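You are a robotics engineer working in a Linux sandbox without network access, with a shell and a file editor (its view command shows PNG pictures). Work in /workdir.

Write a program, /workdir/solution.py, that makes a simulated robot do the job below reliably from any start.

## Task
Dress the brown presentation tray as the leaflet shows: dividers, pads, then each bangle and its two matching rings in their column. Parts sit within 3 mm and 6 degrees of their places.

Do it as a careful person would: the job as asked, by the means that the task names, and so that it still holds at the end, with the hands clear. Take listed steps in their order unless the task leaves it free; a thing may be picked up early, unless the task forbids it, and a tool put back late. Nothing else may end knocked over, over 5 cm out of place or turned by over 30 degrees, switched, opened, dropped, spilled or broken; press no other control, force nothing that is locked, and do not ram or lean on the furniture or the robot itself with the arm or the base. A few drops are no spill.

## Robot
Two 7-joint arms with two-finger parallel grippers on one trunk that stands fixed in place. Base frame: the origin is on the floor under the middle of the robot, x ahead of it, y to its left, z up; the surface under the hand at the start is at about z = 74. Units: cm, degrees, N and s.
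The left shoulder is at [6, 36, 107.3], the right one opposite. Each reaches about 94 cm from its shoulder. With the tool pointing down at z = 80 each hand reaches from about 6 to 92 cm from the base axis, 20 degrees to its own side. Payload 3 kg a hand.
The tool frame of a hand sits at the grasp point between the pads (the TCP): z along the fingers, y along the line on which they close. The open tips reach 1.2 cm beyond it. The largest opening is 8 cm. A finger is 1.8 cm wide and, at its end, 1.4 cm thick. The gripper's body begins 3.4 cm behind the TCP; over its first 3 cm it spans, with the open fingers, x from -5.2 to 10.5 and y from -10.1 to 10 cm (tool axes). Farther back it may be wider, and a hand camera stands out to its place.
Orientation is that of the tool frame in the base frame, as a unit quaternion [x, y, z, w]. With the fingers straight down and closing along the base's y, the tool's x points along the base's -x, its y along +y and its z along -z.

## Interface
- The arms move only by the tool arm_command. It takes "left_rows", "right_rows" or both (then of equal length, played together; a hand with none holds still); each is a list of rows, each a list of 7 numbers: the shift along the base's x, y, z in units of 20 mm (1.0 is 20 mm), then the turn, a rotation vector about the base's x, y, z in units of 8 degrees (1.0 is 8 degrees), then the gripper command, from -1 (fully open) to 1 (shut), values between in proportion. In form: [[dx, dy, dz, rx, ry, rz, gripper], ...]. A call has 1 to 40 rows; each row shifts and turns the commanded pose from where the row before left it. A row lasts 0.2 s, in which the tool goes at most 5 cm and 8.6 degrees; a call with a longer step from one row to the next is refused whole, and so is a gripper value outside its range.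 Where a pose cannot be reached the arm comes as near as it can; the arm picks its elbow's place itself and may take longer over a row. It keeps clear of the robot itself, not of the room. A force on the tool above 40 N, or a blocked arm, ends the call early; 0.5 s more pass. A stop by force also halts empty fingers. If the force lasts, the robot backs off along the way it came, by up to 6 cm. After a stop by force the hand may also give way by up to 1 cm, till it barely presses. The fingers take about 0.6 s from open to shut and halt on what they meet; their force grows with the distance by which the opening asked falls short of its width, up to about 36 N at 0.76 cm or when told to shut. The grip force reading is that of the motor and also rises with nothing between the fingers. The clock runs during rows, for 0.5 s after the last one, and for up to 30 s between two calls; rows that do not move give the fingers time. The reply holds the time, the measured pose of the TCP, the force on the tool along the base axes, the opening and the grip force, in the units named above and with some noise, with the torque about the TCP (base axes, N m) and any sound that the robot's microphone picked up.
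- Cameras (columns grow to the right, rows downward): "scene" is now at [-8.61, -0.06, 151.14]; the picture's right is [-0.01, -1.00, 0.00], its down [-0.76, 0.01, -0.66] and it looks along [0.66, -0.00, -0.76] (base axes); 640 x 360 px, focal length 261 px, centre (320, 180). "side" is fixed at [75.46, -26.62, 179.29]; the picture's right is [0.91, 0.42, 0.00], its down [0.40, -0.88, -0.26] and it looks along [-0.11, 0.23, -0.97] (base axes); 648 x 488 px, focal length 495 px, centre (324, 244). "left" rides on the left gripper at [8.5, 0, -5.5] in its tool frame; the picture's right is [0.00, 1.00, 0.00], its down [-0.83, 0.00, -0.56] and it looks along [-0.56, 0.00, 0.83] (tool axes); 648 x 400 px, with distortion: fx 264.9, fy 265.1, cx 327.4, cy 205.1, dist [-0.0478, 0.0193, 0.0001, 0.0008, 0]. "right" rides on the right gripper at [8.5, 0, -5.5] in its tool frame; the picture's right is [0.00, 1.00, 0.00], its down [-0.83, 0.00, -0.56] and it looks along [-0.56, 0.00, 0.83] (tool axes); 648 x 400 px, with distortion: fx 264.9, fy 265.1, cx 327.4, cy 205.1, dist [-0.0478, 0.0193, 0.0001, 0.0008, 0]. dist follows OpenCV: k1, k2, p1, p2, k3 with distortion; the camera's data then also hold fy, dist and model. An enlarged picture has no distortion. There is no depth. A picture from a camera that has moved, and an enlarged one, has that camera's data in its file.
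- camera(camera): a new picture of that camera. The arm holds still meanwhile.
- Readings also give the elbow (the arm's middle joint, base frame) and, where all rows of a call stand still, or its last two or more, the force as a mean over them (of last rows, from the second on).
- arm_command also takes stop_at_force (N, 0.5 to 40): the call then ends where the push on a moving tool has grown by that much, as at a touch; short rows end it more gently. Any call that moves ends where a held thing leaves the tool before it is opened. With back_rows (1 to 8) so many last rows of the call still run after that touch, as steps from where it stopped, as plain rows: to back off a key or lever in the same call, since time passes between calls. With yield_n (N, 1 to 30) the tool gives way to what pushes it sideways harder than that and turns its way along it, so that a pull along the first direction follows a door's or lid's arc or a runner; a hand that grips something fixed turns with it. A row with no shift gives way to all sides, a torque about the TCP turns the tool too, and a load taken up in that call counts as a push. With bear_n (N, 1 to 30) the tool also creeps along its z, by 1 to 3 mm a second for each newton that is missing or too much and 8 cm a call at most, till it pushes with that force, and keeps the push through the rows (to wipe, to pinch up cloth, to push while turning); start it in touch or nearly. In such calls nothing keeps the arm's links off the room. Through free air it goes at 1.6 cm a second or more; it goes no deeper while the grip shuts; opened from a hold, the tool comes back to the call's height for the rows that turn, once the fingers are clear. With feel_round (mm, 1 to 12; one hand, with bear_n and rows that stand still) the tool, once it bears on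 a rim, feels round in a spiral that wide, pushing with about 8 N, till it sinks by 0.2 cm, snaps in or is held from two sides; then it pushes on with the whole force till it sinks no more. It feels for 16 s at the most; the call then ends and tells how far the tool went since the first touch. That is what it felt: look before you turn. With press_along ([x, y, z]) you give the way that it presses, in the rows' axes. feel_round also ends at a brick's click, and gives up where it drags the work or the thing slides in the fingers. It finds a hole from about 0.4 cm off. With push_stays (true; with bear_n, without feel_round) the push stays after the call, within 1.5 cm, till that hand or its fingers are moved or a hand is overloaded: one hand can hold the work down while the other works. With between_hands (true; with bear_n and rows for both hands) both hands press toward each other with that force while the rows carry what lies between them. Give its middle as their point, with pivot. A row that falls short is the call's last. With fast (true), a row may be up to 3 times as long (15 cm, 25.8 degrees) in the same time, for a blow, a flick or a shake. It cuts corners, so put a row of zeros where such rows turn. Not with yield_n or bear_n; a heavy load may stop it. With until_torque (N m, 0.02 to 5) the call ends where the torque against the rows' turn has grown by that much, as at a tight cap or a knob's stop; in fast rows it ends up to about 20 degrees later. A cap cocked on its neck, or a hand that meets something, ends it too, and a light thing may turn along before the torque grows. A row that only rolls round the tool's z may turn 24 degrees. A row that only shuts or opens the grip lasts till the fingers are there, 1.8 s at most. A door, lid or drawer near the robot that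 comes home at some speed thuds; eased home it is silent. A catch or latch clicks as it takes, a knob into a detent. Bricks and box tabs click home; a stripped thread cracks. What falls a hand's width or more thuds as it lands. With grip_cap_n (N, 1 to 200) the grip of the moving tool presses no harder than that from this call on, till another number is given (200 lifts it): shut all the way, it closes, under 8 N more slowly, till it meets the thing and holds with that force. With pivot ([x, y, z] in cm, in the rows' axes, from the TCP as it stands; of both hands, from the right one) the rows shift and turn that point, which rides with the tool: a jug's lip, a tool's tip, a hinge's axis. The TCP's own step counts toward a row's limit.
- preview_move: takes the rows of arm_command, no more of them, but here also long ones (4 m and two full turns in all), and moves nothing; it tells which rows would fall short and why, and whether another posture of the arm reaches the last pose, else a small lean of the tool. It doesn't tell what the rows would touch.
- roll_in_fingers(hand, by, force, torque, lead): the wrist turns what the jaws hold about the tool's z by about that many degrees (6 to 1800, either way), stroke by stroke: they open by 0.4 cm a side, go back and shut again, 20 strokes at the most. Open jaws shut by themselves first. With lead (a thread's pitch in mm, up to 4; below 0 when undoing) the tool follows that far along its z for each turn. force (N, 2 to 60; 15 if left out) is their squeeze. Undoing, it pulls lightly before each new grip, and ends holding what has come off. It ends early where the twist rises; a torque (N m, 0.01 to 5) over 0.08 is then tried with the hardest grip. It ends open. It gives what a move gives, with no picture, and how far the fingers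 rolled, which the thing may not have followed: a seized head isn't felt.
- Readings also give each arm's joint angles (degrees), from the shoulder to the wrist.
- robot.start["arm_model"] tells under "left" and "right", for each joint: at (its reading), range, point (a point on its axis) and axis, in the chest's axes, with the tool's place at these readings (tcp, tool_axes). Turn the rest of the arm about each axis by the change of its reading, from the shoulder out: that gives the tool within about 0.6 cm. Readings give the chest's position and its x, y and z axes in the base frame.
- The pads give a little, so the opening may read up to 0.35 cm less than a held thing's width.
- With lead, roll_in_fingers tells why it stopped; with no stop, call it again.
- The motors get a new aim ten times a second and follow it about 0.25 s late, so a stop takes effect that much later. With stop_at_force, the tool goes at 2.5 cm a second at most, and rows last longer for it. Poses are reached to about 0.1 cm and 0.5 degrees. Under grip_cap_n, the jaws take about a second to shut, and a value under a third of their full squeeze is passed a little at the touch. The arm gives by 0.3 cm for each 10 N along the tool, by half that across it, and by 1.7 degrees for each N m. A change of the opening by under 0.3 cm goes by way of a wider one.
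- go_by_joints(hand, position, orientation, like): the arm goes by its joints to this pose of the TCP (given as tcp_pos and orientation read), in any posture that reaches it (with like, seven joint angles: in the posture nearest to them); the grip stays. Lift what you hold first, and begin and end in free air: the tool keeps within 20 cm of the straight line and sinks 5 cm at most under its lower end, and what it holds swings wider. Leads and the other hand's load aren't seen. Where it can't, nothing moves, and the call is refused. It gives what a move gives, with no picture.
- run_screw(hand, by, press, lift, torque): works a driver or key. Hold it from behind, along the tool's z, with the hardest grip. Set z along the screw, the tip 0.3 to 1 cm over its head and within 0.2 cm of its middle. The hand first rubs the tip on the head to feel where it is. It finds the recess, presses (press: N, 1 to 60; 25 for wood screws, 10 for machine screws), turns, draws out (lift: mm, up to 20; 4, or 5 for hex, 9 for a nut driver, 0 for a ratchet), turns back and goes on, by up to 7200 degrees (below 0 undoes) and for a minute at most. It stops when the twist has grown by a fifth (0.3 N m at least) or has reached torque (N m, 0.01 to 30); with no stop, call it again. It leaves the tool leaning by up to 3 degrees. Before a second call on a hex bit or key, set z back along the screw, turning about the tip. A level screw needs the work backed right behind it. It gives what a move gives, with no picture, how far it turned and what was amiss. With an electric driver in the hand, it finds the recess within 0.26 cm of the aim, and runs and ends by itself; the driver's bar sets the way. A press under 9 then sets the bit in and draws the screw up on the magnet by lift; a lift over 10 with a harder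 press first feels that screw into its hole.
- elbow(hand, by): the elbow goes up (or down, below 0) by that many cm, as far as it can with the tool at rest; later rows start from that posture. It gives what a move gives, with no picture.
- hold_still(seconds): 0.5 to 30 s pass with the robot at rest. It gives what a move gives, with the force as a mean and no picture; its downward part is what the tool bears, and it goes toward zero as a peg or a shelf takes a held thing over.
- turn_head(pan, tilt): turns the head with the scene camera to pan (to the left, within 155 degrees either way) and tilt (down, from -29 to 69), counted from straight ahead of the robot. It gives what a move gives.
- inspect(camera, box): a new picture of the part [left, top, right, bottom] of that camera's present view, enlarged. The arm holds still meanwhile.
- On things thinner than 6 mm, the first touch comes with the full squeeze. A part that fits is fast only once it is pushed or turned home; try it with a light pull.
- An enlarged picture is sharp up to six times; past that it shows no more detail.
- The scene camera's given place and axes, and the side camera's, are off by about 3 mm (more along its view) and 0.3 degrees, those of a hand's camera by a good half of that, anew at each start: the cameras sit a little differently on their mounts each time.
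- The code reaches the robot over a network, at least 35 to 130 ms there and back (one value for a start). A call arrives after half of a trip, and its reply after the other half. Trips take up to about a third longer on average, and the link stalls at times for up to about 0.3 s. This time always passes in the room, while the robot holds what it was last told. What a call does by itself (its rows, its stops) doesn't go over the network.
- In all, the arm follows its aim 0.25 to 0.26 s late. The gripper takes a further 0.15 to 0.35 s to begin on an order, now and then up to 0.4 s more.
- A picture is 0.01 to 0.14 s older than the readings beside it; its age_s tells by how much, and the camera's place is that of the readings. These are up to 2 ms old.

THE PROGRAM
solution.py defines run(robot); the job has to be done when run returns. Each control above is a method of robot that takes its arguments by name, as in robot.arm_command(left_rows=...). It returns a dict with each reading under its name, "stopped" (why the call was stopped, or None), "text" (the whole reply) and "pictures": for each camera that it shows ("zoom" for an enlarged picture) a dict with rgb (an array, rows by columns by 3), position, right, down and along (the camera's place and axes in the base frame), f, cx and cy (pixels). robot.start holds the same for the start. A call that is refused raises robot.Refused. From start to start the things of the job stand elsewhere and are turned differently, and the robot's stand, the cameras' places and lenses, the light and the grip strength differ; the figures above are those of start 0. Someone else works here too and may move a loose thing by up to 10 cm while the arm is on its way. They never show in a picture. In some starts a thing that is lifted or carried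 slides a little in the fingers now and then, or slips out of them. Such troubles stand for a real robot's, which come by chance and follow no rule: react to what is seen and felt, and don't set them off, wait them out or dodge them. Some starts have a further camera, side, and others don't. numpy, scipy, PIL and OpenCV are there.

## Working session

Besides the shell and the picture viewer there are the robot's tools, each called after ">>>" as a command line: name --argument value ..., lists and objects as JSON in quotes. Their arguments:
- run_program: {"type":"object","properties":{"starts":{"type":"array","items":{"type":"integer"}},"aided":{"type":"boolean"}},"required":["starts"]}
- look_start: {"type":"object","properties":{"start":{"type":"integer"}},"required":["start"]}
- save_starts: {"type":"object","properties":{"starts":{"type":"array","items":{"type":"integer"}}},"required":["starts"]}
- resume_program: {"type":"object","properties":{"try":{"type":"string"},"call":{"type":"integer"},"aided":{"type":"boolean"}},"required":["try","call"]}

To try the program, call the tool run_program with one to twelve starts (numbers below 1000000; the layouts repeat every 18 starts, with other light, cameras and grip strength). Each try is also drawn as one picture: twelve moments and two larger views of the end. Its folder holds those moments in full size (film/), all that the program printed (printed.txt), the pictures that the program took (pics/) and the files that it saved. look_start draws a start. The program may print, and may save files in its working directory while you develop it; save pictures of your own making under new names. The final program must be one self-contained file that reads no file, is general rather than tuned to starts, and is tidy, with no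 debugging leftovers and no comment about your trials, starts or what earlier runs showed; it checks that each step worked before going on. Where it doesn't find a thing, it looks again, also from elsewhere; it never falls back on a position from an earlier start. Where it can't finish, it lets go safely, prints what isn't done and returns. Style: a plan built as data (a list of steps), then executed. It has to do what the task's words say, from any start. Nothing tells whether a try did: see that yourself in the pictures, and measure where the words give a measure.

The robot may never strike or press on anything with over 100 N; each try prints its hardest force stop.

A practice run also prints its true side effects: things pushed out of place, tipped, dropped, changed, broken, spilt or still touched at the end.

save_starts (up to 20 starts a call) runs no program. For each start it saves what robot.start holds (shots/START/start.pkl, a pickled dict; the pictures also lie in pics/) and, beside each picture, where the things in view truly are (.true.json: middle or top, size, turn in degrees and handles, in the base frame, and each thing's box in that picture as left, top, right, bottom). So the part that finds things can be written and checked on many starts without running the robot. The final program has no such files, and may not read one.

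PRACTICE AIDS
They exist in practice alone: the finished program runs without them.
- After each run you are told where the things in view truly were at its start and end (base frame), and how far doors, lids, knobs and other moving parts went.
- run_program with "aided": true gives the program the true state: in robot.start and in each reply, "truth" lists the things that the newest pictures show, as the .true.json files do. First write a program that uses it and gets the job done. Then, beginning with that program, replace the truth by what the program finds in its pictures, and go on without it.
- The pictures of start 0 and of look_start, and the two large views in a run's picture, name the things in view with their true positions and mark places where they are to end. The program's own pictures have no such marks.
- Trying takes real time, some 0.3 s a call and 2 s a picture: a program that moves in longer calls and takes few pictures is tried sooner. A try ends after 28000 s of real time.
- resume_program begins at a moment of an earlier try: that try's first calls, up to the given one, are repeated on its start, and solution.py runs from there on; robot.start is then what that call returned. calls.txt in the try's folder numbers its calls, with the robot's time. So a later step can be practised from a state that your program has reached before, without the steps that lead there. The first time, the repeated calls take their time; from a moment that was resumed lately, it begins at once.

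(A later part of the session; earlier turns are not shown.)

```bash
cd /workdir && cat src/c_vision.py
```

```text
# ------------------------------------------------------------------ pictures

def tones(rgb):
    """log(red / green), log(green / blue) and log(green) of each pixel."""
    red, green, blue = np.moveaxis(np.log(np.asarray(rgb, np.float32) + 10), -1, 0)
    return np.stack([red - green, green - blue, green], -1)


def white_of(picture):
    """A camera's colour cast, from the bright part of a wide picture."""
    pixels = np.asarray(picture["rgb"])[::4, ::4].reshape(-1, 3)
    pixels = tones(pixels[pixels.max(1) <= max(250, np.median(pixels.max(1)))])
    return np.median(pixels[pixels[:, 2] >= np.percentile(pixels[:, 2], 85)], 0) * [1, 1, 0]


class View:
    """A picture with its camera and its edges. mount corrects the camera's given place."""

    def __init__(self, picture, mount, white, camera="scene"):
        self.white, self.camera = white, camera
        self.rgb = np.asarray(picture["rgb"], np.uint8)
        self.height, self.width = self.rgb.shape[:2]
        self.lens = np.array([[picture["f"], 0, picture["cx"] - 0.5],
                              [0, picture.get("fy", picture["f"]), picture["cy"] - 0.5], [0, 0, 1]], float)
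        if picture.get("dist") is not None:
            maps = cv2.initUndistortRectifyMap(self.lens, np.array(picture["dist"], float), None, self.lens,
                                               (self.width, self.height), cv2.CV_32FC1)
            self.rgb = cv2.remap(self.rgb, *maps, cv2.INTER_LANCZOS4, borderMode=cv2.BORDER_REPLICATE)
        self.tones = tones(cv2.GaussianBlur(self.rgb, (0, 0), 0.6)) - white
        axes = np.array([picture["right"], picture["down"], picture["along"]], float).T
        self.given = pose(picture["position"], Rotation.from_matrix(axes).as_matrix())
        self.pose = nudged(self.given, mount)
        self.covered = np.zeros((self.height, self.width), np.uint8)
        image = cv2.GaussianBlur(np.log(self.rgb.astype(np.float32) + 50), (0, 0), 0.8)
        gx, gy = cv2.Scharr(image, -1, 1, 0) / 32, cv2.Scharr(image, -1, 0, 1) / 32
        self.tensor = np.dstack([(gx * gx).sum(2), (gx * gy).sum(2), (gy * gy).sum(2)])
        self.faint = max(4 * float(np.median(self.tensor[..., 0] + self.tensor[..., 2])), 0.012 ** 2)
        self.maps = {}

    @property
    def eye(self):
        return self.pose[:3, 3]

    def rays(self, vectors):
        """Homogeneous pixels."""
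        return vectors @ (self.pose[:3, :3] @ self.lens.T)

    def project(self, points):
        rays = self.rays(points - self.eye)
        return rays[..., :2] / np.maximum(rays[..., 2:], 0.1)

    def pixel_size(self, point):
        return max(float((point - self.eye) @ self.pose[:3, 2]), 1.0) / self.lens[0, 0]

    def shows(self, pixels, border=3):
        u, v = np.round(pixels[..., 0]).astype(int), np.round(pixels[..., 1]).astype(int)
        inside = (u >= border) & (u < self.width - border) & (v >= border) & (v < self.height - border)
        return inside & (self.covered[np.clip(v, 0, self.height - 1), np.clip(u, 0, self.width - 1)] == 0)

    def hull(self, points):
        return cv2.convexHull(np.clip(self.project(points), -9999, 9999).astype(np.int32))

    def cover(self, points):
        cv2.fillConvexPoly(self.covered, self.hull(points), 1)

    def enlarged(self, robot, points):
        """A new, enlarged picture of these points, from a camera that hasn't moved since this one."""
        pixels = self.project(points)
        low = np.clip(pixels.min(0) - 3, 0, [self.width - 24, self.height - 24])
        high = np.clip(pixels.max(0) + 3, low + 24, [self.width, self.height])
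        reply = robot.inspect(camera=self.camera, box=[int(v) for v in (*low, *high)])
        return View(reply["pictures"]["zoom"], difference(self.given, self.pose), self.white, self.camera)

    def tinted(self, colour):
        """The pixels that have this colour, or may have it, for they are overexposed."""
        (a, b), (c, d), _ = TINTS[colour]
        full_red, full_green = self.rgb[..., 0] > 251, self.rgb[..., 1] > 251
        glare = {"pink": full_red & ~full_green, "cream": full_red}.get(colour, False)
        return glare | (self.tones[..., 0] > a) & (self.tones[..., 0] < b) & (self.tones[..., 1] > c) & (self.tones[..., 1] < d)

    def sample(self, image, points, blockers=()):
        """The image's values at those of the points that are in sight."""
        pixels = self.project(points)
        seen = self.shows(pixels)
        for other in blockers:
            seen &= ~other.hides(points, self.eye)
        u, v = np.round(pixels[seen]).astype(int).T
        return image[v, u]

    @staticmethod
    def energy(tensor, normal_x, normal_y):
        """The squared contrast across an edge, and the same less that along the edge."""
        across = tensor[..., 0] * normal_x ** 2 + 2 * tensor[..., 1] * normal_x * normal_y + tensor[..., 2] * normal_y ** 2
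        return across, np.maximum(across - 3 * (tensor[..., 0] + tensor[..., 2] - across), 0)

    def edge_maps(self, slack):
        """For twelve directions, one under the other: how well an edge runs that way within slack pixels."""
        if slack not in self.maps:
            disc = cv2.getStructuringElement(cv2.MORPH_ELLIPSE, (2 * slack + 1, 2 * slack + 1))
            maps = []
            for angle in np.arange(12) * np.pi / 12:
                energy = self.energy(self.tensor, np.float32(np.cos(angle)), np.float32(np.sin(angle)))[1]
                strength = cv2.blur(energy / (energy + np.float32(4 * self.faint)), (3, 3))
                strength = cv2.GaussianBlur(cv2.dilate(strength, disc), (0, 0), 0.5 + slack / 2)
                maps.append(strength - 0.5 * cv2.GaussianBlur(strength, (0, 0), 4 + 3 * slack))
            maps = np.array(maps)
            maps[:, self.covered > 0] = maps[:, 0] = maps[:, -1] = maps[:, :, 0] = maps[:, :, -1] = 0.1
            self.maps[slack] = maps.reshape(-1, self.width)
        return self.maps[slack]

    def edges_near(self, pixels, normals, reach, keep=5):
        """The offsets and strengths of the best edges along each normal."""
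        t = np.arange(-np.ceil(reach) - 1, np.ceil(reach) + 1.1, 0.5)
        q = (pixels[:, None] + t[:, None] * normals[:, None]).astype(np.float32)
        tensor = sum(cv2.remap(self.tensor, q[..., 0] - np.float32(s * normals[:, 1:]), q[..., 1] + np.float32(s * normals[:, :1]),
                               cv2.INTER_CUBIC, borderMode=cv2.BORDER_REPLICATE) for s in (-1, 0, 1)) / 3
        across, energy = self.energy(tensor, normals[:, :1], normals[:, 1:])
        g = np.sqrt(np.maximum(across, 1e-12))
        before, at, after = g[:, :-2], g[:, 1:-1], g[:, 2:]
        strength = energy / (energy + self.faint) * np.sqrt(g / cv2.dilate(g, np.ones((1, 17))))
        strength = strength[:, 1:-1] * ((at > before) & (at >= after) & self.shows(q[:, 1:-1], 1))
        offset = t[1:-1] + 0.25 * np.clip((before - after) / np.minimum(before - 2 * at + after, -1e-9), -2, 2)
        best = np.argsort(-strength, 1)[:, :keep]
        return np.take_along_axis(offset, best, 1), np.take_along_axis(strength, best, 1)

    def outline(self, shape, T, count, blockers=()):
        """The shape's visible edge points: in its own axes, as pixels, and their normals there."""
        local, along = shape.outline(apply(inverse(T), self.eye), count)
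        points = apply(T, local)
        seen = (points - self.eye) @ self.pose[:3, 2] > 1
        for other in blockers:
            seen &= ~other.hides(points, self.eye)
        pixels = self.project(points[seen])
        tangent = unit(self.project(apply(T, local + 1e-3 * along)[seen]) - pixels)
        return local[seen], pixels, tangent[:, ::-1] * [-1, 1]


def agreement(shape, view, axes, places, step, blockers):
    """How well the outline of a shape that is turned so lies on edges, at each of some places near each other."""
    middle, rays = places.mean(0), view.rays(places - view.eye).astype(np.float32)
    local, _, normals = view.outline(shape, pose(middle, axes), 64, blockers)
    if len(local) < 8:
        return np.zeros(len(places))
    maps = view.edge_maps(int(np.clip(round(0.45 * step / view.pixel_size(middle)), 1, 9)))
    way = np.round(np.arctan2(normals[:, 1], normals[:, 0]) * 12 / np.pi).astype(int) % 12
    u, v, depth = (np.add.outer(a, b) for a, b in zip(rays.T, view.rays(local @ axes.T).T.astype(np.float32)))
    depth = np.maximum(depth, np.float32(0.1))
    v = np.clip(v / depth, 0, view.height - 1) + (way * view.height).astype(np.float32)
    return cv2.remap(maps, u / depth, v, cv2.INTER_NEAREST, borderMode=cv2.BORDER_REPLICATE).mean(1)


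def search(shape, views, turns, places, step, blockers=(), best=1, apart=2.0):
    """The best poses among all the turns at all the places."""
    places = places[views[0].shows(views[0].project(places), -40)]
    if not len(places):
        return []
    size = min(np.linalg.norm(places.mean(0) - views[0].eye) * 0.3, 100 * step)
    cells = np.unique(((places[:, :2] - places[:, :2].min(0)) // size).astype(int) @ [1000, 1], return_inverse=True)[1]
    scores, which = np.zeros(len(places)), np.zeros(len(places), int)
    for cell in range(cells.max() + 1):
        members = np.flatnonzero(cells == cell)
        for k, axes in enumerate(turns):
            score = sum(agreement(shape, view, axes, places[members], step, blockers) for view in views)
            better = score > scores[members]
            scores[members[better]], which[members[better]] = score[better], k
    found = []
    while len(found) < best and scores.max() > 0:
        k = int(scores.argmax())
        found.append(pose(places[k], turns[which[k]]))
        scores[np.linalg.norm(places - places[k], axis=1) < apart] = 0
    return found


# quality: the share of the visible edges that the pictures show; seen: the share of them in view
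Fit = namedtuple("Fit", "pose quality seen")
Evidence = namedtuple("Evidence", "slope offset strength noise weight")
CREDIBLE, OUTLINE_POINTS = 0.38, 260


def gather(shape, T, frame, view, spread, blockers):
    """Edges near the outline, and how the outline moves with a nudge of a frame in T (and of the camera)."""
    local, pixels, normals = view.outline(shape, T, OUTLINE_POINTS, blockers)
    shown = view.shows(pixels)
    if shown.sum() < 10:
        return None
    local, pixels, normals = local[shown], pixels[shown], normals[shown]
    moved = [nudged(T @ frame, step) @ inverse(frame) for step in 1e-3 * np.eye(6)]
    if len(spread) > 6:
        moved += [view.pose @ inverse(nudged(view.pose, step)) @ T for step in 1e-3 * np.eye(6)]
    slope = np.stack([((view.project(apply(M, local)) - pixels) * normals).sum(1) * 1e3 for M in moved], 1)
    if shape.high[1] < 0.2 and abs(unit(apply(inverse(T), view.eye))[1]) < 0.25:
        slope[:, [0, 2, 4]] = 0         # a plate seen edge-on shows only where its plane is
    if shape.high.max() < 1.5:          # a small, shiny thing's size doesn't tell how far away it is
        sight = unit(view.eye - T[:3, 3]) @ (T @ frame)[:3, :3]
        slope[:, :3] -= np.outer(slope[:, :3] @ sight, sight)
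    noise = float(np.hypot(0.45, 0.014 / view.pixel_size(apply(T, local.mean(0)))))
    reach = np.clip(2 * np.percentile(np.linalg.norm(slope * spread, axis=1), 90) + 3 * noise, 3, 40)
    offset, strength = view.edges_near(pixels, normals, reach)
    return Evidence(slope, offset, strength, np.full(len(local), noise), np.full(len(local), 50.0 / OUTLINE_POINTS))


def settle(evidence, centre, doubt, spread, starts):
    """The step that lays the outline best on the edges, under a prior (centre, doubt)."""
    slope, offset, strength, noise, weight = (np.concatenate(part) for part in zip(*evidence))
    steps = np.random.default_rng(0).normal(size=(starts, len(centre))) * spread
    steps[0] = 0
    width = max(0.5 * np.median(np.linalg.norm(slope * spread, axis=1) / noise), 1.0)
    pairs = (slope[:, :, None] * slope[:, None]).reshape(len(slope), -1)
    for blur in [*np.geomspace(min(width, 8.0), 1.0, 6), 1.0, 1.0]:
        moved = steps @ slope.T
        match, target = np.zeros_like(moved), np.zeros_like(moved)
        for at, strong in zip(offset.T, strength.T):
            value = strong * np.exp(-0.25 * np.minimum(np.square((moved - at) / (blur * noise), dtype=np.float32), 60))
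            match, target = np.maximum(match, value), np.where(value > match, at, target)
        pull = match * weight / (blur * noise) ** 2
        stiffness = (pull @ pairs).reshape(len(steps), len(centre), -1) + np.diag(doubt ** -2.0)
        steps = np.linalg.solve(stiffness, ((pull * target) @ slope + centre / doubt ** 2)[..., None])[..., 0]
    score = match @ weight - 0.25 * (((steps - centre) / doubt) ** 2).sum(1)
    best = int(score.argmax())
    return steps[best], float(match[best].mean())


def refine(shape, start, views, doubt, blockers=(), frame=np.eye(4)):
    """The pose that fits the views best. doubt: how far it may be from start, along and about the frame's axes."""
    doubt = np.array(doubt, float)
    T, quality, seen = start, 0.0, 0.0
    for share, starts in ((1.0, 60), (0.35, 20), (0.05, 1)):
        evidence = [e for e in (gather(shape, T, frame, view, doubt * share, blockers) for view in views) if e]
        if not evidence:
            return Fit(T, 0.0, 0.0)
        step, quality = settle(evidence, difference(T @ frame, start @ frame), doubt, doubt * share, starts)
        T, seen = nudged(T @ frame, step) @ inverse(frame), max(len(e.noise) for e in evidence) / OUTLINE_POINTS
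    return Fit(T, quality, seen)


def refine_at_rest(shape, start, views, doubt, blockers):
    """The same for a thing that lies level, unless leaning fits clearly better."""
    if tilt_of(start) > 40:
        return refine(shape, start, views, doubt, blockers)
    level = refine(shape, pose(start[:3, 3], yaw=yaw_of(start)), views, (*doubt[:3], 0.4, 0.4, doubt[5]), blockers)
    if tilt_of(start) < 5 and not 0.15 < level.quality < 0.72:
        return level
    leaning = max((refine(shape, T, views, doubt, blockers) for T in (start, level.pose)), key=lambda fit: fit.quality)
    return leaning if leaning.quality > level.quality + 0.05 else level


def calibrate(shape, start, views):
    """The pose of a thing at rest, and the camera's mount, from views taken at several poses."""
    T, mount, quality = start, np.zeros(6), 0.0
    doubt = np.array([1, 1, 1, 0.15, 0.15, 3, 0.2, 0.2, 0.2, 0.2, 0.2, 0.2])
    spread = np.array([0.15, 0.15, 0.15, 0.1, 0.1, 0.3, 0.15, 0.15, 0.15, 0.15, 0.15, 0.15])
    for share, starts in ((1.8, 200), (1.0, 40), (0.5, 20), (0.1, 1), (0.05, 1)):
        for view in views:
            view.pose = nudged(view.given, mount)
        evidence = [e for e in (gather(shape, T, np.eye(4), view, spread * share, ()) for view in views) if e]
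        if not evidence:
            break
        step, quality = settle(evidence, np.r_[difference(T, start), -mount], doubt, spread * share, starts)
        T, mount = nudged(T, step[:6]), mount + step[6:]
    return Fit(T, quality, 1.0), mount


def colour_of(thing, view, blockers):
    """The colour that the thing shows, or "" where its surface doesn't look as it should."""
    kind, skin = thing.kind, thing.kind.shape.skin
    radius = np.hypot(skin[:, 0], skin[:, 1])
    points = apply(thing.pose, skin)
    facing = ~thing.hides(points, view.eye, -0.03)
    if kind in PADS and abs(unit(view.eye - thing.place) @ thing.pose[:3, 2]) > 0.4:
        blank = (skin[:, 2] > 3.1) & (radius < 1.9) if kind is BANGLE_PAD else (skin[:, 2] < 0.1) & (radius < 2.9)
        contrast = view.sample(view.tensor, points[blank & facing], blockers) @ [1, 0, 1]
        if len(contrast) > 20 and np.percentile(contrast, 90) > max(2 * view.faint, (0.45 * view.pixel_size(thing.place)) ** 2):
            return ""
    points = points[facing & (radius > radius.min() + 0.1) if kind in BANDS else facing]
    shares = {}
    for colour in kind.colours:
        mask = view.tinted(colour)
        inside = view.sample(mask, points, blockers)
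        shares[colour] = inside.sum() / max(len(inside), 8) / TINTS[colour][2] * (1.7 if kind is BANGLE else 1)
        if kind in BANDS:
            around = apply(thing.pose, Lathe.spun((radius.max() + 0.7, 0), np.arange(0, 6.2, 0.2)))
            shares[colour] *= view.sample(mask, around, [thing]).sum() < 12
    colour = max(shares, key=shares.get)
    return colour if shares[colour] > 1 else ""


def turns_of(kind, any_way):
    """How a thing may lie, in groups, each with what it adds to its height: as usual, or any way that it can come to rest."""
    step = 4 if kind in DIVIDERS else 8

    def all_round(*rolls):
        return [turn([0, 0, angle]) @ turn(roll) for roll in rolls for angle in range(0, 360, step)]

    level = [turn([0, 0, angle]) for angle in np.arange(0, kind.period or 1, step)]
    if not any_way:
        return [(level, 0)]
    if kind in DIVIDERS:
        return [(level, 0), (all_round([30, 0, 0], [60, 0, 0]), 0), (all_round([90, 0, 0]), 0)]
    tilts, ways = ((25, 50, 90), 30) if kind in BANDS else ((20,), 60)
    leans = [turn(turn([0, 0, way]) @ [tilt, 0, 0]) for tilt in tilts for way in range(0, 360, ways)]
    tipped = [(all_round([113, 0, 0]), 3), (all_round([0, 135, 0]), 3)] if kind is RING_PAD else []
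    return [(level, 0), ([lean @ axes for lean in leans for axes in level], 0), *tipped]


def recognise(kind, T, view, blockers, doubt):
    """The thing that the view shows near T, or None."""
    fit = refine_at_rest(kind.shape, T, [view], doubt, blockers)
    thing = Thing(kind, fit.pose, quality=fit.quality * min(1.0, fit.seen / 0.5))
    if thing.quality > CREDIBLE - 0.08 * (kind in BANDS) and not any(clash(thing, other) for other in blockers):
        thing.colour = colour_of(thing, view, blockers)
    return thing if thing.colour and not is_echo(thing, view, blockers) else None


def is_echo(seen, view, blockers):
    """Whether a sighting would hide a known thing of its colour that shows better than it does."""
    return any(refine(other.kind.shape, other.pose, [view], (0.2, 0.2, 0.1, 1, 1, 1),
                      [thing for thing in blockers if thing is not other]).quality > seen.quality
               for other in blockers if other.colour == seen.colour and seen.hides(other.points, view.eye).mean() > 0.3)


def spot(kind, view, places, step, blockers, count, any_way=False, height_doubt=0.8):
    """The things of a kind that the view shows at any of the places."""
    size = float(kind.shape.high[:2].max())
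    reach = int(min(size, 3.5 if kind in BANDS else 1.5) / view.pixel_size(places.mean(0))) + 1
    tinted = np.any([view.tinted(colour) for colour in kind.colours], 0).astype(np.uint8)
    near = cv2.dilate(cv2.medianBlur(tinted, 3), np.ones((2 * reach + 1, 2 * reach + 1), np.uint8))
    places = places[view.shows(view.project(places))]
    places = places[view.sample(near, places) > 0]
    for other in blockers:
        if other.kind is LEAFLET:
            places = places[~other.hides(places, view.eye, 0.5 * min(size, 3.5))]
    lean = 3 if kind in DIVIDERS and not any_way else 8
    found = [recognise(kind, T, view, blockers, (0.6, 0.6, height_doubt, lean, lean, 4))
             for turns, lift in turns_of(kind, any_way)
             for T in search(kind.shape, [view], turns, places + [0, 0, lift], step, blockers, count, min(size, 2.0))]
    return [thing for thing in found if thing]


def triangulate(divider, views, blockers):
    """The best fit of a divider that may have come to rest on other things, sloping and rolled any way."""
    shape, yaw = divider.kind.shape, np.degrees(np.arctan2(divider.pose[1, 0], divider.pose[0, 0]))
    turns = [turn([0, 0, yaw + flip + swing]) @ turn([0, pitch, 0]) @ turn([roll, 0, 0])
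             for flip, swing, pitch, roll in grid((0, 180), span(-9, 9, 3), span(-15, 15, 3), span(0, 120, 30))]
    places = divider.place + grid(span(-3.5, 3.5, 0.5), span(-3.5, 3.5, 0.5), span(-2, 4, 0.5))
    starts = [divider.pose, *search(shape, views, turns, places, 0.6, blockers, 5, 1.0)]
    return max((refine(shape, T, views, (0.4, 0.4, 0.4, 12, 2, 2), blockers) for T in starts), key=lambda fit: fit.quality)


def stains(thing, view, places, others):
    """The few places at which a thing's colour shows most, apart from the other things that have it."""
    mask = view.tinted(thing.colour).astype(np.float32)
    for other in others:
        if other.colour == thing.colour or other.kind is LEAFLET:
            cv2.fillConvexPoly(mask, view.hull(apply(other.pose, 1.15 * other.kind.shape.skin)), 0)
    size = int(2 * thing.kind.shape.high[0] / view.pixel_size(thing.place)) + 1
    places = places[view.shows(view.project(places))]
    shares = view.sample(cv2.blur(mask, (size, size)), places)
    for _ in range(3):
        if shares.max(initial=0) > 0.06:
            place = places[shares.argmax()]
            shares[np.linalg.norm(places - place, axis=1) < 3] = 0
            yield place


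def clash(a, b):
    """Whether a sighting claims the room of another thing."""
    if np.linalg.norm(a.place - b.place) > 35:
        return False
    if a.kind is b.kind is RING:
        return np.linalg.norm(a.place - b.place) < 1.6
    if b.kind is LEAFLET:
        return b.holds(a.points).any()
    if b.kind is TRAY:
        return a.kind in DIVIDERS and b.holds(a.points, 0.5).mean() > 0.45 and tilt_of(a.pose) < 45
    if a.kind in BANDS and b.kind in PADS or b.kind in BANDS and a.kind in PADS:
        band, pad = (a, b) if a.kind in BANDS else (b, a)
        return pad.holds(band.points, -0.35).mean() > 0.25
    margin = 0.5 if a.kind in DIVIDERS and b.kind in DIVIDERS else 0.1
    return max(a.holds(b.points, margin).mean(), b.holds(a.points, margin).mean()) > 0.15
```

```bash
cd /workdir && cat src/d_hand.py src/e_bench.py
```

```text
# ------------------------------------------------------------------ the hands
# A hand's pose has its origin at the TCP, z back along the fingers, y along the line on which they
# close and x away from the camera.

FLIP = np.diag([-1.0, 1.0, -1.0])
UP = np.array([0.0, 0.0, 1.0])
CAMERA, SIGHT = np.array([-8.5, 0.0, 5.5]), np.array([0.56, 0.0, -0.83])
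TIPS, WIDEST, FULL_STRETCH = 1.2, 8.0, 71.2
BODY = [Box((-2.6, 2.6), (-10.2, 10.2), (3.5, 12)), Box((-11, -2), (-1.6, 1.6), (5, 10.5)),
        Box((2, 5.4), (-4, 4), (4.5, 8.5)), Box((-7.5, 7.5), (-7.5, 7.5), (11, 26))]


class Trouble(Exception):
    """Something didn't go as planned."""


def finger(opening, side):
    pieces = ((0.0, 1.45, (-TIPS, 0.8)), (0.4, 2.05, (0.8, 2.1)), (0.0, 2.65, (2.1, 3.5)))
    return [Box((-0.9, 0.9), (side * (opening / 2 + a), side * (opening / 2 + b)), z) for a, b, z in pieces]


def corners_of(boxes, margin=0.0):
    return np.vstack([grid(*zip(box.low - margin, box.high + margin)) for box in boxes])


class Hand:
    def __init__(self, robot, side):
        self.robot, self.side, self.sign = robot, side, 1 if side == "left" else -1
        self.shoulder = np.array(robot.start["chest position"]) + [6, 36 * self.sign, 0]
        self.home = pose(self.shoulder + [45, 6 * self.sign, 2])
        self.white = white_of(robot.start["pictures"][side])
        self.mount = np.zeros(6)
        self.read(robot.start)
        self.first_joints, self.shortfalls = self.joints, 0
        self.aim, self.opening = self.pose, min(self.width, WIDEST)

    def read(self, reply):
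        axes = Rotation.from_quat(reply[self.side + "_orientation"]).as_matrix()
        self.pose = pose(reply[self.side + "_tcp_pos"], axes @ FLIP)
        self.elbow, self.joints = np.array(reply[self.side + "_elbow"]), reply[self.side + "_joint angles"]
        self.width = reply[self.side + "_width"]
        self.force = np.array(reply[self.side + "_contact_force"])

    @property
    def place(self):
        return self.pose[:3, 3]

    # What the arm can do.

    def bearing(self, point):
        return float(np.degrees(np.arctan2(point[1] - self.shoulder[1], point[0] - self.shoulder[0])))

    def twist(self, H):
        """The last joint's angle from the middle of its range."""
        return wrapped(yaw_of(H) - self.bearing(H[:3, 3]) + 45 * self.sign)

    def heading(self, H):
        """The yaw, counted the way that the last joint has to turn."""
        return self.twist(H) + self.bearing(H[:3, 3]) - 45 * self.sign

    def stretch(self, H):
        """The distance from the shoulder to the wrist."""
        flange = H[:3, 3] + 20.7 * H[:3, 2] - self.shoulder
        along = flange @ H[:3, 2]
        return float(np.hypot(along, np.linalg.norm(flange - along * H[:3, 2]) - 8.8))

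    def reaches(self, H):
        return H[2, 2] > 0.6 and 22 < self.stretch(H) < FULL_STRETCH and abs(self.twist(H)) < 145

    def path(self, A, B, stride):
        """The poses after A up to B, a row apart."""
        yaws = np.array([self.heading(A), self.heading(B)])
        tilts = np.array([turn_vector(H[:3, :3] @ turn([0, 0, -yaw])) for H, yaw in zip((A, B), yaws)])
        angle = np.hypot(np.ptp(yaws), np.linalg.norm(tilts[1] - tilts[0]))
        count = int(max(np.linalg.norm(B[:3, 3] - A[:3, 3]) / stride, angle / 7.5)) + 1
        shares = [np.array([1 - k / count, k / count]) for k in range(1, count + 1)]
        return [pose(s @ [A[:3, 3], B[:3, 3]], turn(s @ tilts) @ turn([0, 0, s @ yaws])) for s in shares]

    def rows(self, poses):
        grip = float(np.clip(1 - 2 * self.opening / WIDEST, -1, 1))
        return [[*map(float, (B[:3, 3] - A[:3, 3]) / 2), *map(float, turn_vector(B[:3, :3] @ A[:3, :3].T) / 8), grip]
                for A, B in zip(poses, poses[1:])]

    def can_follow(self, targets):
        poses = [self.aim]
        for target in targets:
            poses += self.path(poses[-1], target, 100)[::-8][::-1]
        try:
            reply = self.robot.preview_move(**{self.side + "_rows": self.rows(poses)})
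        except self.robot.Refused:
            return True
        return "fall short" not in reply["text"]

    # Moves.

    def play(self, poses, **options):
        """Runs the poses as rows, and keeps track of the pose that the arm is aiming at. Tells what stopped it."""
        reply = self.robot.arm_command(**{self.side + "_rows": self.rows([self.aim] + poses)}, **options)
        self.read(reply)
        start, self.aim = self.aim, poses[-1]
        error = difference(self.aim, self.pose)
        if reply["stopped"] or "bear_n" in options or not within(error, 0.7, 3):
            self.aim = self.pose
        elif np.linalg.norm(self.aim[:3, 3] - start[:3, 3]) > 1 and np.linalg.norm(self.force) < 2.5:
            self.aim = nudged(self.aim, 0.3 * error)
        return reply["stopped"]

    def go(self, *targets, stride=3.5, rest=0):
        """Moves through free air."""
        for waypoints in (targets, targets[-1:]):
            poses = []
            for target in waypoints:
                poses += self.path(poses[-1] if poses else self.aim, target, stride)
            poses += poses[-1:] * rest
            for first in range(0, len(poses), 40):
                stopped = self.play(poses[first:first + 40])
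                if stopped:
                    raise Trouble(stopped.split(";")[0])
            error = difference(targets[-1], self.pose)
            if within(error, 0.7, 3):
                self.shortfalls = 0
                return
            if not within(error, 3, 12):
                break
        self.shortfalls += 1
        raise Trouble(f"the {self.side} arm fell short")

    def steady(self, target):
        """Works the small error of a move out, as far as the joints' friction lets it."""
        for _ in range(5):
            error = (target[:3, 3] - self.place) * [1, 1, 0]
            if np.linalg.norm(error) < 0.06:
                return
            self.play([shifted(self.aim, 0.6 * error)] * 2)

    def feel(self, target, force=4.0):
        """Moves slowly to the target, or till it touches something. Tells whether it did."""
        start = self.aim
        stride = max(0.25, np.linalg.norm(target[:3, 3] - start[:3, 3]) / 30)
        stopped = self.play(self.path(start, target, stride)[:39] + [target], stop_at_force=force)
        if stopped:
            way = target[:3, 3] - start[:3, 3]
            share = np.clip((self.place - start[:3, 3]) @ way / (way @ way + 1e-9), 0, 1)
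            on_line = nudged(start, share * difference(start, target))
            if np.linalg.norm(on_line[:3, 3] - self.place) < 0.4:
                self.aim = on_line
        return bool(stopped)

    def grip(self, opening, **options):
        self.opening = opening
        self.play([self.aim], **options)

    def raise_elbow(self):
        """Undoes the elbow's drift to one side, where it would come near the wall or block the head's view."""
        sideways = unit(np.cross(UP, self.place - self.shoulder))
        if abs((self.elbow - self.shoulder) @ sideways) > 7:
            self.read(self.robot.elbow(hand=self.side, by=20))
            self.aim = self.pose

    def untangle(self):
        """Brings an arm that is stuck, or whose wrist has flipped over, back to its first posture."""
        if self.shortfalls > 1 or max(abs(self.joints[2]), abs(self.joints[4])) > 125:
            self.play(self.path(self.aim, shifted(self.aim, UP * max(TABLE_Z + 18 - self.place[2], 0)), 2.5))
            free = self.shoulder + [42, -12 * self.sign, 2]
            self.read(self.robot.go_by_joints(hand=self.side, position=free.tolist(), orientation=[0, 1, 0, 0], like=self.first_joints))
            self.aim, self.shortfalls = self.pose, 0

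    def look(self):
        """A picture from the hand's camera, with the fingers masked."""
        view = View(self.robot.camera(camera=self.side)["pictures"][self.side], self.mount, self.white, self.side)
        for side in (-1, 1):
            view.cover(apply(self.pose, corners_of(finger(self.width, side), 0.1)))
        return view


# ------------------------------------------------------------------ what is known about the bench

WORK_AREA = ((-34, 28), (-48, 54))      # where things are looked for, in the tray's axes
HAND_ROOM = (47, 60)                    # to either side of the tray: where hands prefer to stay, and have to


class Bench:
    def __init__(self, robot, plan):
        self.robot, self.plan = robot, plan
        self.white, self.mount = white_of(robot.start["pictures"]["scene"]), np.zeros(6)
        self.tray = self.mat = self.leaflet = self.overview = None
        self.floor = TABLE_Z + MAT_THICKNESS + FLOOR
        self.loose, self.placed, self.holders = [], {}, []
        self.mirages = []               # sightings that a closer look didn't bear out

    def things(self, but=None):
        everything = [self.tray, self.mat, self.leaflet, *self.holders, *self.placed.values(), *self.loose]
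        return [thing for thing in everything if thing and thing is not but]

    def blockers(self, but=None):
        return [thing for thing in self.things(but) if thing.kind not in (MAT, RACK, STAND)]

    @property
    def table(self):
        return self.floor - FLOOR - MAT_THICKNESS

    def places(self, kind, xs, ys, step, lift=0.0):
        """A grid in the tray's axes, at the heights at which a thing rests on the table, the mat, the tray or a pad."""
        points = apply(self.tray.pose, grid(span(*xs, step), span(*ys, step), [-FLOOR / 2]))
        lift += kind.rest + FLOOR * self.tray.holds(points)
        for pad in self.placed.values():
            if pad.kind in PADS:
                lift += PAD_HEIGHT * pad.holds(points + UP, 0.2)
            if pad.kind is BANGLE_PAD and kind is RING:
                lift += (pad.kind.shape.high[2] - PAD_HEIGHT) * pad.holds(points + 2 * UP)
        points[:, 2] = self.table + MAT_THICKNESS / 2
        on_mat = self.mat.holds(points) if self.mat else 0.5
        points[:, 2] = self.table + MAT_THICKNESS * on_mat + lift
        return points

    def places_near(self, kind, point, radius, step, lift=0.0):
        x, y, _ = apply(inverse(self.tray.pose), point)
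        return self.places(kind, (x - radius, x + radius), (y - radius, y + radius), step, lift)

    def resting_place(self, kind, point):
        return self.places_near(kind, point, 0, 1)[0]

    def is_in_tray(self, thing):
        return (np.abs(apply(inverse(self.tray.pose), thing.place)) < TRAY.shape.high + [1, 1, 3]).all()

    def likelihood(self, seen, but=None):
        """A sighting's quality, less something if it hangs in the air, or stands in a way that it seldom would."""
        points = seen.points
        gap = min(cKDTree(self.points_near(seen.place, but)).query(points)[0].min(), points[:, 2].min() - self.table)
        leaning = 10 < tilt_of(seen.pose) < 75
        return seen.quality - 0.15 * max(gap - 0.5, 0) - leaning * (0.1 if seen.kind in DIVIDERS else 0.04)

    # The scene camera.

    def zoom(self, points):
        return self.overview.enlarged(self.robot, points)

    def find_tray(self):
        """The tray's pose as the head sees it, turning if need be."""
        turns = [turn([0, 0, angle]) for angle in range(-45, 46, 3)]
        for head in (None, (0, 50), (25, 45), (-25, 45)):
            if head:
                self.robot.turn_head(pan=head[0], tilt=head[1])
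            self.overview = View(self.robot.camera(camera="scene")["pictures"]["scene"], self.mount, self.white)
            places = grid(span(35, 95, 0.6), span(-35, 35, 0.6), [self.floor])
            if self.leaflet:
                places = places[~self.leaflet.hides(places, self.overview.eye)]
            for rough in search(TRAY.shape, [self.overview], turns, places, 0.6, best=3, apart=4):
                view = self.zoom(apply(rough, TRAY.shape.corners * [1.8, 1.5, 1]))
                near = rough[:3, 3] + grid(span(-3, 3, 0.2), span(-3, 3, 0.2), [0])
                close = [turn([0, 0, yaw_of(rough) + angle]) for angle in range(-4, 5, 2)]
                for T in search(TRAY.shape, [view], close, near, 0.2):
                    fit = refine(TRAY.shape, T, [view], (0.4, 0.4, 0.02, 0.05, 0.05, 1.5))
                    if fit.quality > 0.45:
                        return fit.pose
        raise Trouble("the tray isn't to be seen")

    def find_furniture(self):
        """The tray, the mat and the leaflet, which the hands have to keep clear of."""
        self.tray = Thing(TRAY, self.find_tray())
        view = self.overview

        def best(kind, turns, xs, doubt):
            places = apply(self.tray.pose, grid(span(*xs, 0.5), span(-16, 16, 0.5), [-FLOOR - MAT_THICKNESS]))
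            for T in search(kind.shape, [view], [self.tray.pose[:3, :3] @ axes for axes in turns], places, 0.5):
                fit = refine(kind.shape, T, [view], doubt)
                return Thing(kind, fit.pose) if fit.quality > CREDIBLE else None

        self.mat = best(MAT, [np.eye(3)], (-8, 6), (0.5, 0.5, 0.05, 0.05, 0.05, 0.5))
        leans = [turn([0, 0, yaw]) @ turn([0, lean, 0]) for yaw in range(-12, 13, 3) for lean in range(17, 36, 3)]
        self.leaflet = best(LEAFLET, leans, (9, 32), (0.7, 0.5, 0.05, 0.3, 2, 2))

    def correct(self, tray):
        """Moves the scene camera, and what it has found, so that the tray that it saw is where the hands saw it."""
        shift = pose(self.tray.place - tray[:3, 3])
        self.overview.pose = shift @ self.overview.pose
        self.mount = difference(self.overview.given, self.overview.pose)
        for thing in self.things(self.tray):
            thing.pose = shift @ thing.pose
        self.floor = self.tray.place[2]

    def move_tray(self, T):
        """What is in the tray goes along."""
        motion = T @ inverse(self.tray.pose)
        for thing in self.placed.values():
            thing.pose = motion @ thing.pose
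        self.tray.pose = T

    def follow_tray(self, views):
        """Measures the tray anew, since it slides on the mat. Tells whether the views show it."""
        level = pose([*self.tray.place[:2], self.floor], yaw=yaw_of(self.tray.pose))
        shape, blockers = TRAY.shape, self.blockers(self.tray)
        dividers = [thing for thing in self.placed.values() if thing.kind in DIVIDERS]
        if len(dividers) == 3:
            shape, blockers = DIVIDED_TRAY, [thing for thing in blockers if thing not in dividers]
        best, score = None, 0.53
        for wider in (1, 3, 6):
            fit = refine(shape, level, views, (0.25 * wider, 0.25 * wider, 0.1, 0.1, 0.1, 0.6 * wider), blockers)
            if fit.quality > score + 0.02 and fit.seen > 0.15:
                best, score = fit, fit.quality
            if score > 0.7:
                break
        if best:
            self.move_tray(best.pose)
        return bool(best)

    def tray_view(self, hand):
        """An enlarged picture of the tray and what is over it, made to agree with the last measure of the tray."""
        view = self.zoom(apply(self.tray.pose, grid((-9, 11), (-15, 15), (0, 14))))
        for box in BODY + finger(hand.width, -1) + finger(hand.width, 1):
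            view.cover(apply(hand.pose, corners_of([box], 0.1)))
        fit = refine(TRAY.shape, self.tray.pose, [view], (0.2, 0.2, 0.02, 0.05, 0.05, 0.3), self.blockers(self.tray))
        if fit.quality > CREDIBLE:
            view.pose = self.tray.pose @ inverse(fit.pose) @ view.pose
        return view

    def survey(self, kinds, look, near, any_way=False):
        """Goes over the work area, from near on, till no thing of these kinds is missing.

        look gives a picture of some points, or None.
        """
        found = []
        xs, ys = (np.linspace(*limits, count + 1) for limits, count in zip(WORK_AREA, (2, 3)))
        tiles = list(itertools.product(zip(xs, xs[1:]), zip(ys, ys[1:])))
        tiles.sort(key=lambda tile: np.linalg.norm(apply(self.tray.pose, [*np.mean(tile, 1), 0]) - near))
        for x, y in tiles:
            wanted = [kind for kind in kinds if any(self.missing(kind, colour) > 0 for colour in kind.colours)]
            view = wanted and look(apply(self.tray.pose, grid(x + np.array([-5, 8]), y + np.array([-9, 9]), [-1.5])))
            for kind in wanted if view else ():
                step = 0.25 if kind is RING else 0.4
                standing = kind is RING and not self.holders
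                places = self.places(kind, x, y, step, STAND.rest - kind.rest if standing else 0.5 * any_way)
                found += spot(kind, view, places, step, self.blockers(), 9 if kind is RING else 5, any_way, 0.25 + any_way)
            self.take_in([thing for thing in found if thing.quality > 0.55])
        self.take_in([thing for thing in found if not any(clash(thing, mirage) for mirage in self.mirages)])

    def take_in(self, found):
        """Keeps the best sightings that are still wanted and leave room for each other."""
        for thing in sorted(found, key=self.likelihood, reverse=True):
            if self.missing(thing.kind, thing.colour) > 0 and not any(clash(thing, other) for other in self.loose):
                thing.pose[2, 3] = max(thing.place[2], self.resting_place(thing.kind, thing.place)[2])
                self.loose.append(thing)

    def matching(self, kind, colour):
        return [thing for thing in self.loose if thing.kind is kind and thing.colour == colour]

    def missing(self, kind, colour):
        wanted = [step for step in self.plan if step.kind is kind and step.colour == colour and step.name not in self.placed]
        return len(wanted) - len(self.matching(kind, colour))

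    # Room for a hand.

    def points_near(self, point, but=None, radius=19.0):
        points = np.vstack([thing.points for thing in self.things(but)])
        distance = np.linalg.norm(points[:, :2] - point[:2], axis=1)
        return points[(distance < 9) | ((distance < radius) & (points[:, 2] > point[2] + 0.5))]

    def crowding(self, H, opening, points):
        """How far a hand at H comes into the room that it should leave to the things and the table."""
        boxes = finger(opening, -1) + finger(opening, 1) + BODY
        margins = np.array([0.2] * 6 + [0.8, 1.5, 1.0, 1.5])
        low, high = np.array([box.low for box in boxes]), np.array([box.high for box in boxes])
        corners = apply(H, np.where(grid(*[[0, 1]] * 3)[:, None], high, low))
        gaps = corners[..., 2].min(0) - self.table
        local = apply(inverse(H), points[points[:, 2] > (self.table + gaps - margins).min()]).T.astype(np.float32, order="C")
        for k, (middle, half) in enumerate(np.stack([high + low, high - low], 1).astype(np.float32)[..., None] / 2):
            gaps[k] = (np.abs(local - middle) - half).max(0).min(initial=gaps[k])
        aside = np.abs(apply(inverse(self.tray.pose), corners)[..., 1]).max()
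        return (np.maximum(margins - gaps, 0).sum() + 1.5 * np.maximum(-gaps, 0).sum()
                + 0.02 * max(aside - HAND_ROOM[0], 0) + max(aside - HAND_ROOM[1], 0))
```

```bash
cd /workdir && cat src/f_planner.py
```

```text
# ------------------------------------------------------------------ how to take a thing and put it down

@dataclass
class Hold:
    """A way for the fingers to sit on a thing."""
    contact: np.ndarray                 # the middle between the fingers, with the hand's axes
    depth: float                        # how far the tips reach past it
    width: float                        # of what is between the fingers
    wide: float                         # the opening before gripping
    slack: float                        # the opening after letting go
    drop: float = 0.0                   # how far over its place it is let go, for the fingers' sake
    swivels: tuple = ()                 # by which it may turn between the fingers
    droop: float = 0.0                  # how much lower it hangs then
    lean: int = 32                      # how far the hand may lean about the line on which it closes
    rolls: tuple = ()                   # how far it may be rolled against the thing
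    cost: float = 0.0
    flat: bool = False                  # of a divider that lies flat, and has to change hands
    aside: bool = False                 # good only for putting it aside
    stance: np.ndarray = field(default_factory=pose)        # of the thing as it is put aside


LYING = pose([0, DIVIDER_HEIGHT / 2, 0.15], turn([90, 0, 0]))
ON_EDGE = pose([0, -PAD_SIDE / 2, 0], turn([55, 0, 0])) @ pose([0, PAD_SIDE / 2, 0])


def divider_holds(kind, offset, swivels, droop):
    """By its faces, deep or shallow; or else by its edges, best near an end, which leaves room for the other hand."""
    holds = [Hold(pose([offset, 0, z]), depth, 0.3, 1.9, 1.3, swivels=swivels, droop=droop, rolls=(4, 8, 20, 32), cost=cost)
             for z, depth, cost in ((1.7, 0.8, 0), (2.2, 0.3, 4))]
    for s, x in itertools.product((-1, 1), (kind.shape.high[0] - 1.2, 2.5, 0)):
        contact = pose([s * x, 0, DIVIDER_HEIGHT / 2], np.array([[-s, 0, 0], [0, 0, 1], [0, s, 0]]))
        holds.append(Hold(contact, -0.05, DIVIDER_HEIGHT, 4.0, 4.0, lean=16, rolls=(15, 30), cost=2,
                          flat=True, aside=x < 3, stance=LYING))
    return holds


def tipped_holds(*yaws):
    """For a pad that has tipped over: by its sides, to stand it on its lower edge so that it falls upright."""
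    return [Hold(pose(yaw=yaw) @ pose([0, 1.9, PAD_HEIGHT / 2], np.array([[0, s, 0], [0, 0, 1], [s, 0, 0]])),
                 0.8, PAD_SIDE, WIDEST, WIDEST, droop=2.5, lean=24, cost=4,
                 aside=True, stance=pose(yaw=yaw) @ ON_EDGE @ pose(yaw=-yaw))
            for yaw, s in itertools.product(yaws, (-1, 1))]


HOLDS = {LONG.name: divider_holds(LONG, 0.0, (10, 20), 1.5),
         SHORT.name: divider_holds(SHORT, -2.0, (12, 24, 36, 50), 5.5),
         BANGLE_PAD.name: [Hold(pose([0, 0, 2.3], yaw=45), 0.6, 5.0, 7.0, 5.45, rolls=(10, 20))],
         RING_PAD.name: [Hold(pose([0, PEG_OFFSET, 2.3], yaw=yaw), 0.8, 1.5, 3.6, 2.4, swivels=(12,), droop=1.5, rolls=(10, 20))
                         for yaw in (90, -90)] + tipped_holds(0, 90),
         BANGLE.name: [Hold(pose(), 0.45, 6.6, 8.0, 7.3, drop=1.35, lean=64)],
         RING.name: [Hold(pose(), 0.9, 2.42, 3.8, 3.1, drop=0.7),
                     Hold(pose(), 0.3, 2.42, 3.8, 3.1, drop=0.1, lean=64, cost=1),
                     Hold(pose(), 0.2, 2.42, 2.9, 3.1, drop=0.1, lean=48, cost=2.5),
                     Hold(pose(), 0.3, 2.42, 3.8, 3.1, drop=1.4, cost=4)]}

# With the fingertips on top, to draw it along.
DRAGS = {BANGLE.name: [Hold(pose([0, 0, BANGLE.rest]), -0.2, 0.0, 5.7, 5.7, lean=16)],
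         RING.name: [Hold(pose([0, 0, RING.rest]), 0.1, 0.0, 0.1, 0.1, lean=16)]}

# The hand in the thing's axes. frame: once it is gripped; taking: before that, for the thing rolls
# into line with the fingers; setting: to put it aside, on a level place
Grasp = namedtuple("Grasp", "cost hold frame taking setting wide")
Move = namedtuple("Move", "cost hand grasp pick put")


def grasps(kind, holds=HOLDS):
    """All the ways to grip a kind of thing, plainest first."""
    found = []
    for hold in holds[kind.name]:
        def hand_at(lean, roll=0):
            return hold.contact @ pose(axes=turn([roll, 0, 0]) @ turn([0, lean, 0])) @ pose([0, 0, TIPS - hold.depth])

        for lean, roll in itertools.product(range(-hold.lean, hold.lean + 1, 8), either_way(hold.rolls)):
            cost = hold.cost + abs(lean) * (0.2 if kind is BANGLE_PAD else 0.1) + 1.5 * abs(roll) ** 0.5
            setting = hold.stance @ hand_at(np.clip(lean, -24, 24) if kind in BANDS else lean)
            if hold.flat:
                found.append(Grasp(cost, hold, hand_at(lean, roll), hand_at(lean, roll), setting, hold.wide))
            else:
                found.append(Grasp(cost, hold, hand_at(lean), hand_at(lean, roll), setting, hold.wide + abs(roll) / 25))
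    return sorted(found, key=lambda grasp: grasp.cost)


class Planner:
    def __init__(self, bench, hands):
        self.bench, self.hands = bench, hands
        self.blocked = []

    def pose_cost(self, hand, H, opening, points):
        failed = sum(np.linalg.norm(H[:3, 3] - B[:3, 3]) < 2.5 and abs(wrapped(yaw_of(H) - yaw_of(B), 180)) < 25
                     for B in self.blocked)
        aside = abs(H[1, 3] - hand.shoulder[1])
        return (10 * self.bench.crowding(H, opening, points) + 4 * failed + 0.3 * max(hand.stretch(H) - 68, 0)
                + 8 * abs(H[2, 1]) + (hand.twist(H) / 150) ** 4 + 0.01 * aside + 0.25 * max(aside - 58, 0))

    def has_room(self, move, H, thing):
        points = self.bench.points_near(H[:3, 3], thing)
        return move.hand.reaches(H) and self.bench.crowding(H, move.grasp.hold.slack, points) < 1

    def poses(self, hand, kind, T, frame, opening, points):
        """The hand's poses, each with its cost, that have this frame on a thing at T."""
        return [(self.pose_cost(hand, H, opening, points), H) for H in (copy @ frame for copy in copies(kind, T))
                if hand.reaches(H) and abs(H[2, 1]) < 0.4]

    def puts(self, hand, kind, grasp, goal, points, aside=False):
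        if aside:
            return self.poses(hand, kind, shifted(goal, UP * min(grasp.hold.drop, 0.7)), grasp.setting, grasp.hold.slack, points)
        if grasp.hold.flat:
            return [(0.0, self.meeting(hand, grasp))]
        drop = grasp.hold.drop + abs(grasp.frame[2, 0]) * (kind in BANDS)
        return self.poses(hand, kind, shifted(goal, UP * drop), grasp.frame, grasp.hold.slack, points)

    def moves(self, thing, goal, aside=False):
        """The ways to bring the thing to the goal, best first."""
        here, there = (self.bench.points_near(T[:3, 3], thing) for T in (thing.pose, goal))
        moves = []
        for grasp, hand in itertools.product(grasps(thing.kind), self.hands):
            if len(moves) > 3 and grasp.cost > moves[3].cost:
                break
            if (thing.kind in DIVIDERS and not grasp.hold.flat) if aside else grasp.hold.aside:
                continue
            picks = self.poses(hand, thing.kind, thing.pose, grasp.taking, grasp.wide, here)
            puts = self.puts(hand, thing.kind, grasp, goal, there, aside) if picks else []
            for (a, pick), (b, put) in itertools.product(picks, puts):
                turning = abs(hand.heading(pick) - hand.heading(put)) + abs(hand.heading(pick) - hand.heading(hand.aim)) / 2
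                moves.append(Move(grasp.cost + a + b + 0.003 * turning, hand, grasp, pick, put))
            moves = sorted(moves, key=lambda move: move.cost)[:8]
        return moves

    def free_spots(self, thing):
        """Level places with room all round, in front of the tray."""
        bench, spots = self.bench, []
        others = cKDTree(np.vstack([other.points for other in bench.things(thing) if other is not bench.mat])[:, :2])
        for place in bench.places(thing.kind, (-33, -12), (-21, 21), 3):
            T = pose(place, yaw=yaw_of(bench.tray.pose) + 90)
            room = apply(T, np.maximum(thing.kind.shape.high + 1.5, 4.5) * grid((-1, 1), (-1, 1), [0])) * [1, 1, 0]
            level = not bench.mat or len(set(bench.mat.holds(room + UP * (bench.table + MAT_THICKNESS / 2)))) == 1
            if level and others.query(apply(T, thing.kind.shape.skin)[:, :2])[0].min() > 4.5:
                spots.append(T)
        return sorted(spots, key=lambda T: np.linalg.norm(T[:3, 3] - bench.tray.place))

    def first_leg(self, thing, goal):
        """The best moves, and whether they end at the goal, or at a spot from which the thing is better taken there."""
        direct = self.moves(thing, goal)
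        if direct and direct[0].cost < 5:
            return direct, True
        for spot in self.free_spots(thing)[:1]:
            start, first = thing.pose, self.moves(thing, spot, aside=True)
            thing.pose = spot @ LYING if thing.kind in DIVIDERS else spot
            second = self.moves(thing, goal)
            thing.pose = start
            if first and second and (not direct or first[0].cost + second[0].cost + 2 < direct[0].cost):
                return first, False
        return direct, True

    def put_aside(self, thing, move):
        """Where the hand can be rid of a thing that it holds."""
        for spot in self.free_spots(thing):
            puts = self.puts(move.hand, thing.kind, move.grasp, spot, self.bench.points_near(spot[:3, 3], thing), aside=True)
            if puts:
                return min(puts, key=lambda put: put[0] + 0.003 * abs(move.hand.heading(put[1]) - move.hand.heading(move.hand.aim)))[1]
        return move.pick

    def drag(self, thing, goal):
        """For a band that lies in a cell with no room for the fingers round it: the move that draws it to its goal
        (a bangle), or to where there is room (a ring). None for all else."""
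        kind, start, end = thing.kind, thing.place * [1, 1, 0], None
        if kind is BANGLE and np.linalg.norm(thing.place - goal[:3, 3]) < 1.2:
            end = goal[:3, 3]
        for pad in self.bench.placed.values():
            x, y, z = apply(inverse(pad.pose), thing.place)
            if kind is RING and pad.kind is RING_PAD and 1.3 < abs(x) < 3.6 and 0.5 < abs(y) < 3.6 and z < 2.3:
                start, end = (apply(pad.pose, [2.2 * np.sign(x), side, PAD_HEIGHT + kind.rest]) for side in (np.clip(y, -1.8, 1.8), 0))
                end -= (thing.place - start) * [0.5, 0.5, 0]
        if end is None:
            return None
        way, points = (end - start) * [1, 1, 0], self.bench.points_near(end, thing)
        lying = pose(end - way, yaw=yaw_of(goal))
        moves = [Move(grasp.cost + cost + self.pose_cost(hand, shifted(H, way), grasp.wide, points), hand, grasp, H, shifted(H, way))
                 for grasp, hand in itertools.product(grasps(kind, DRAGS), self.hands)
                 for cost, H in self.poses(hand, kind, lying, grasp.frame, grasp.wide, points)]
        return min(moves, key=lambda move: move.cost, default=None)

    @staticmethod
    def meeting(hand, grasp):
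        """Where a hand holds out a divider that lay flat: its top edge toward the other hand, and askew to spare the wrists."""
        H = pose(yaw=90 - 90 * hand.sign) @ grasp.frame
        inward, yaw, roll = hand.sign * np.array((30, -55, 25) if H[0, 3] < 0 else (36, 42, 65))
        return pose(hand.shoulder + [44, -inward, -7], turn([0, 0, yaw]) @ turn([roll, 0, 0])) @ H

    def take_over(self, thing, giver, goal):
        """The move by which the other hand takes the divider that is held out, with its camera on the free side."""
        hand, kind = self.hands[giver is self.hands[0]], thing.kind
        there, moves = self.bench.points_near(goal[:3, 3], thing), []
        for grasp in grasps(kind):
            if not grasp.hold.flat and np.allclose(grasp.frame, grasp.taking):
                pick = max((T @ grasp.frame for T in copies(kind, thing.pose)), key=lambda H: H[:3, 0] @ (giver.place - thing.place))
                moves += [Move(grasp.cost + cost, hand, grasp, pick, put) for cost, put in self.puts(hand, kind, grasp, goal, there)]
        if not moves:
            raise Trouble("the other hand can't bring it there")
        return min(moves, key=lambda move: move.cost)

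    def viewpoint(self, hand, target, distance, yaw=0.0, least_lean=0):
        """A free pose from which the hand's camera looks at the target, or None."""
        bearing = hand.bearing(target)
        points = self.bench.points_near(target, radius=35)
        for lean, extra in itertools.product(range(least_lean, 50, 8), (0, -30, 30)):
            axes = turn([0, 0, bearing]) @ turn([0, -lean, 0]) @ turn([0, 0, yaw + extra])
            H = pose(target - axes @ (CAMERA + distance * SIGHT), axes)
            if hand.reaches(H) and self.bench.crowding(H, WIDEST, points) < 0.3:
                return H
        return None

    def route(self, hand, target, height):
        """Waypoints to the target: up to the height, across, round the leaflet if need be, and down."""
        start, end = (shifted(H, UP * max(height - H[2, 3], 0)) for H in (hand.aim, target))
        points = self.bench.leaflet.points if self.bench.leaflet else np.zeros((0, 3))
        back = -12 * self.bench.tray.pose[:3, 0]
        routes = [[start, *before, *after, end] for before in ([], [shifted(start, back)]) for after in ([], [shifted(end, back)])]

        def cost(route):
            poses = [H for A, B in zip(route, route[1:]) for H in hand.path(A, B, 3)]
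            return (max(self.bench.crowding(H, hand.opening, points) for H in poses) + 0.1 * len(route)
                    + max(max(hand.stretch(H) for H in poses) - FULL_STRETCH, 0))

        waypoints = [hand.aim] + min(routes, key=cost) + [target]
        return [B for A, B in zip(waypoints, waypoints[1:]) if not np.allclose(A, B, atol=0.02)] or [target]
```

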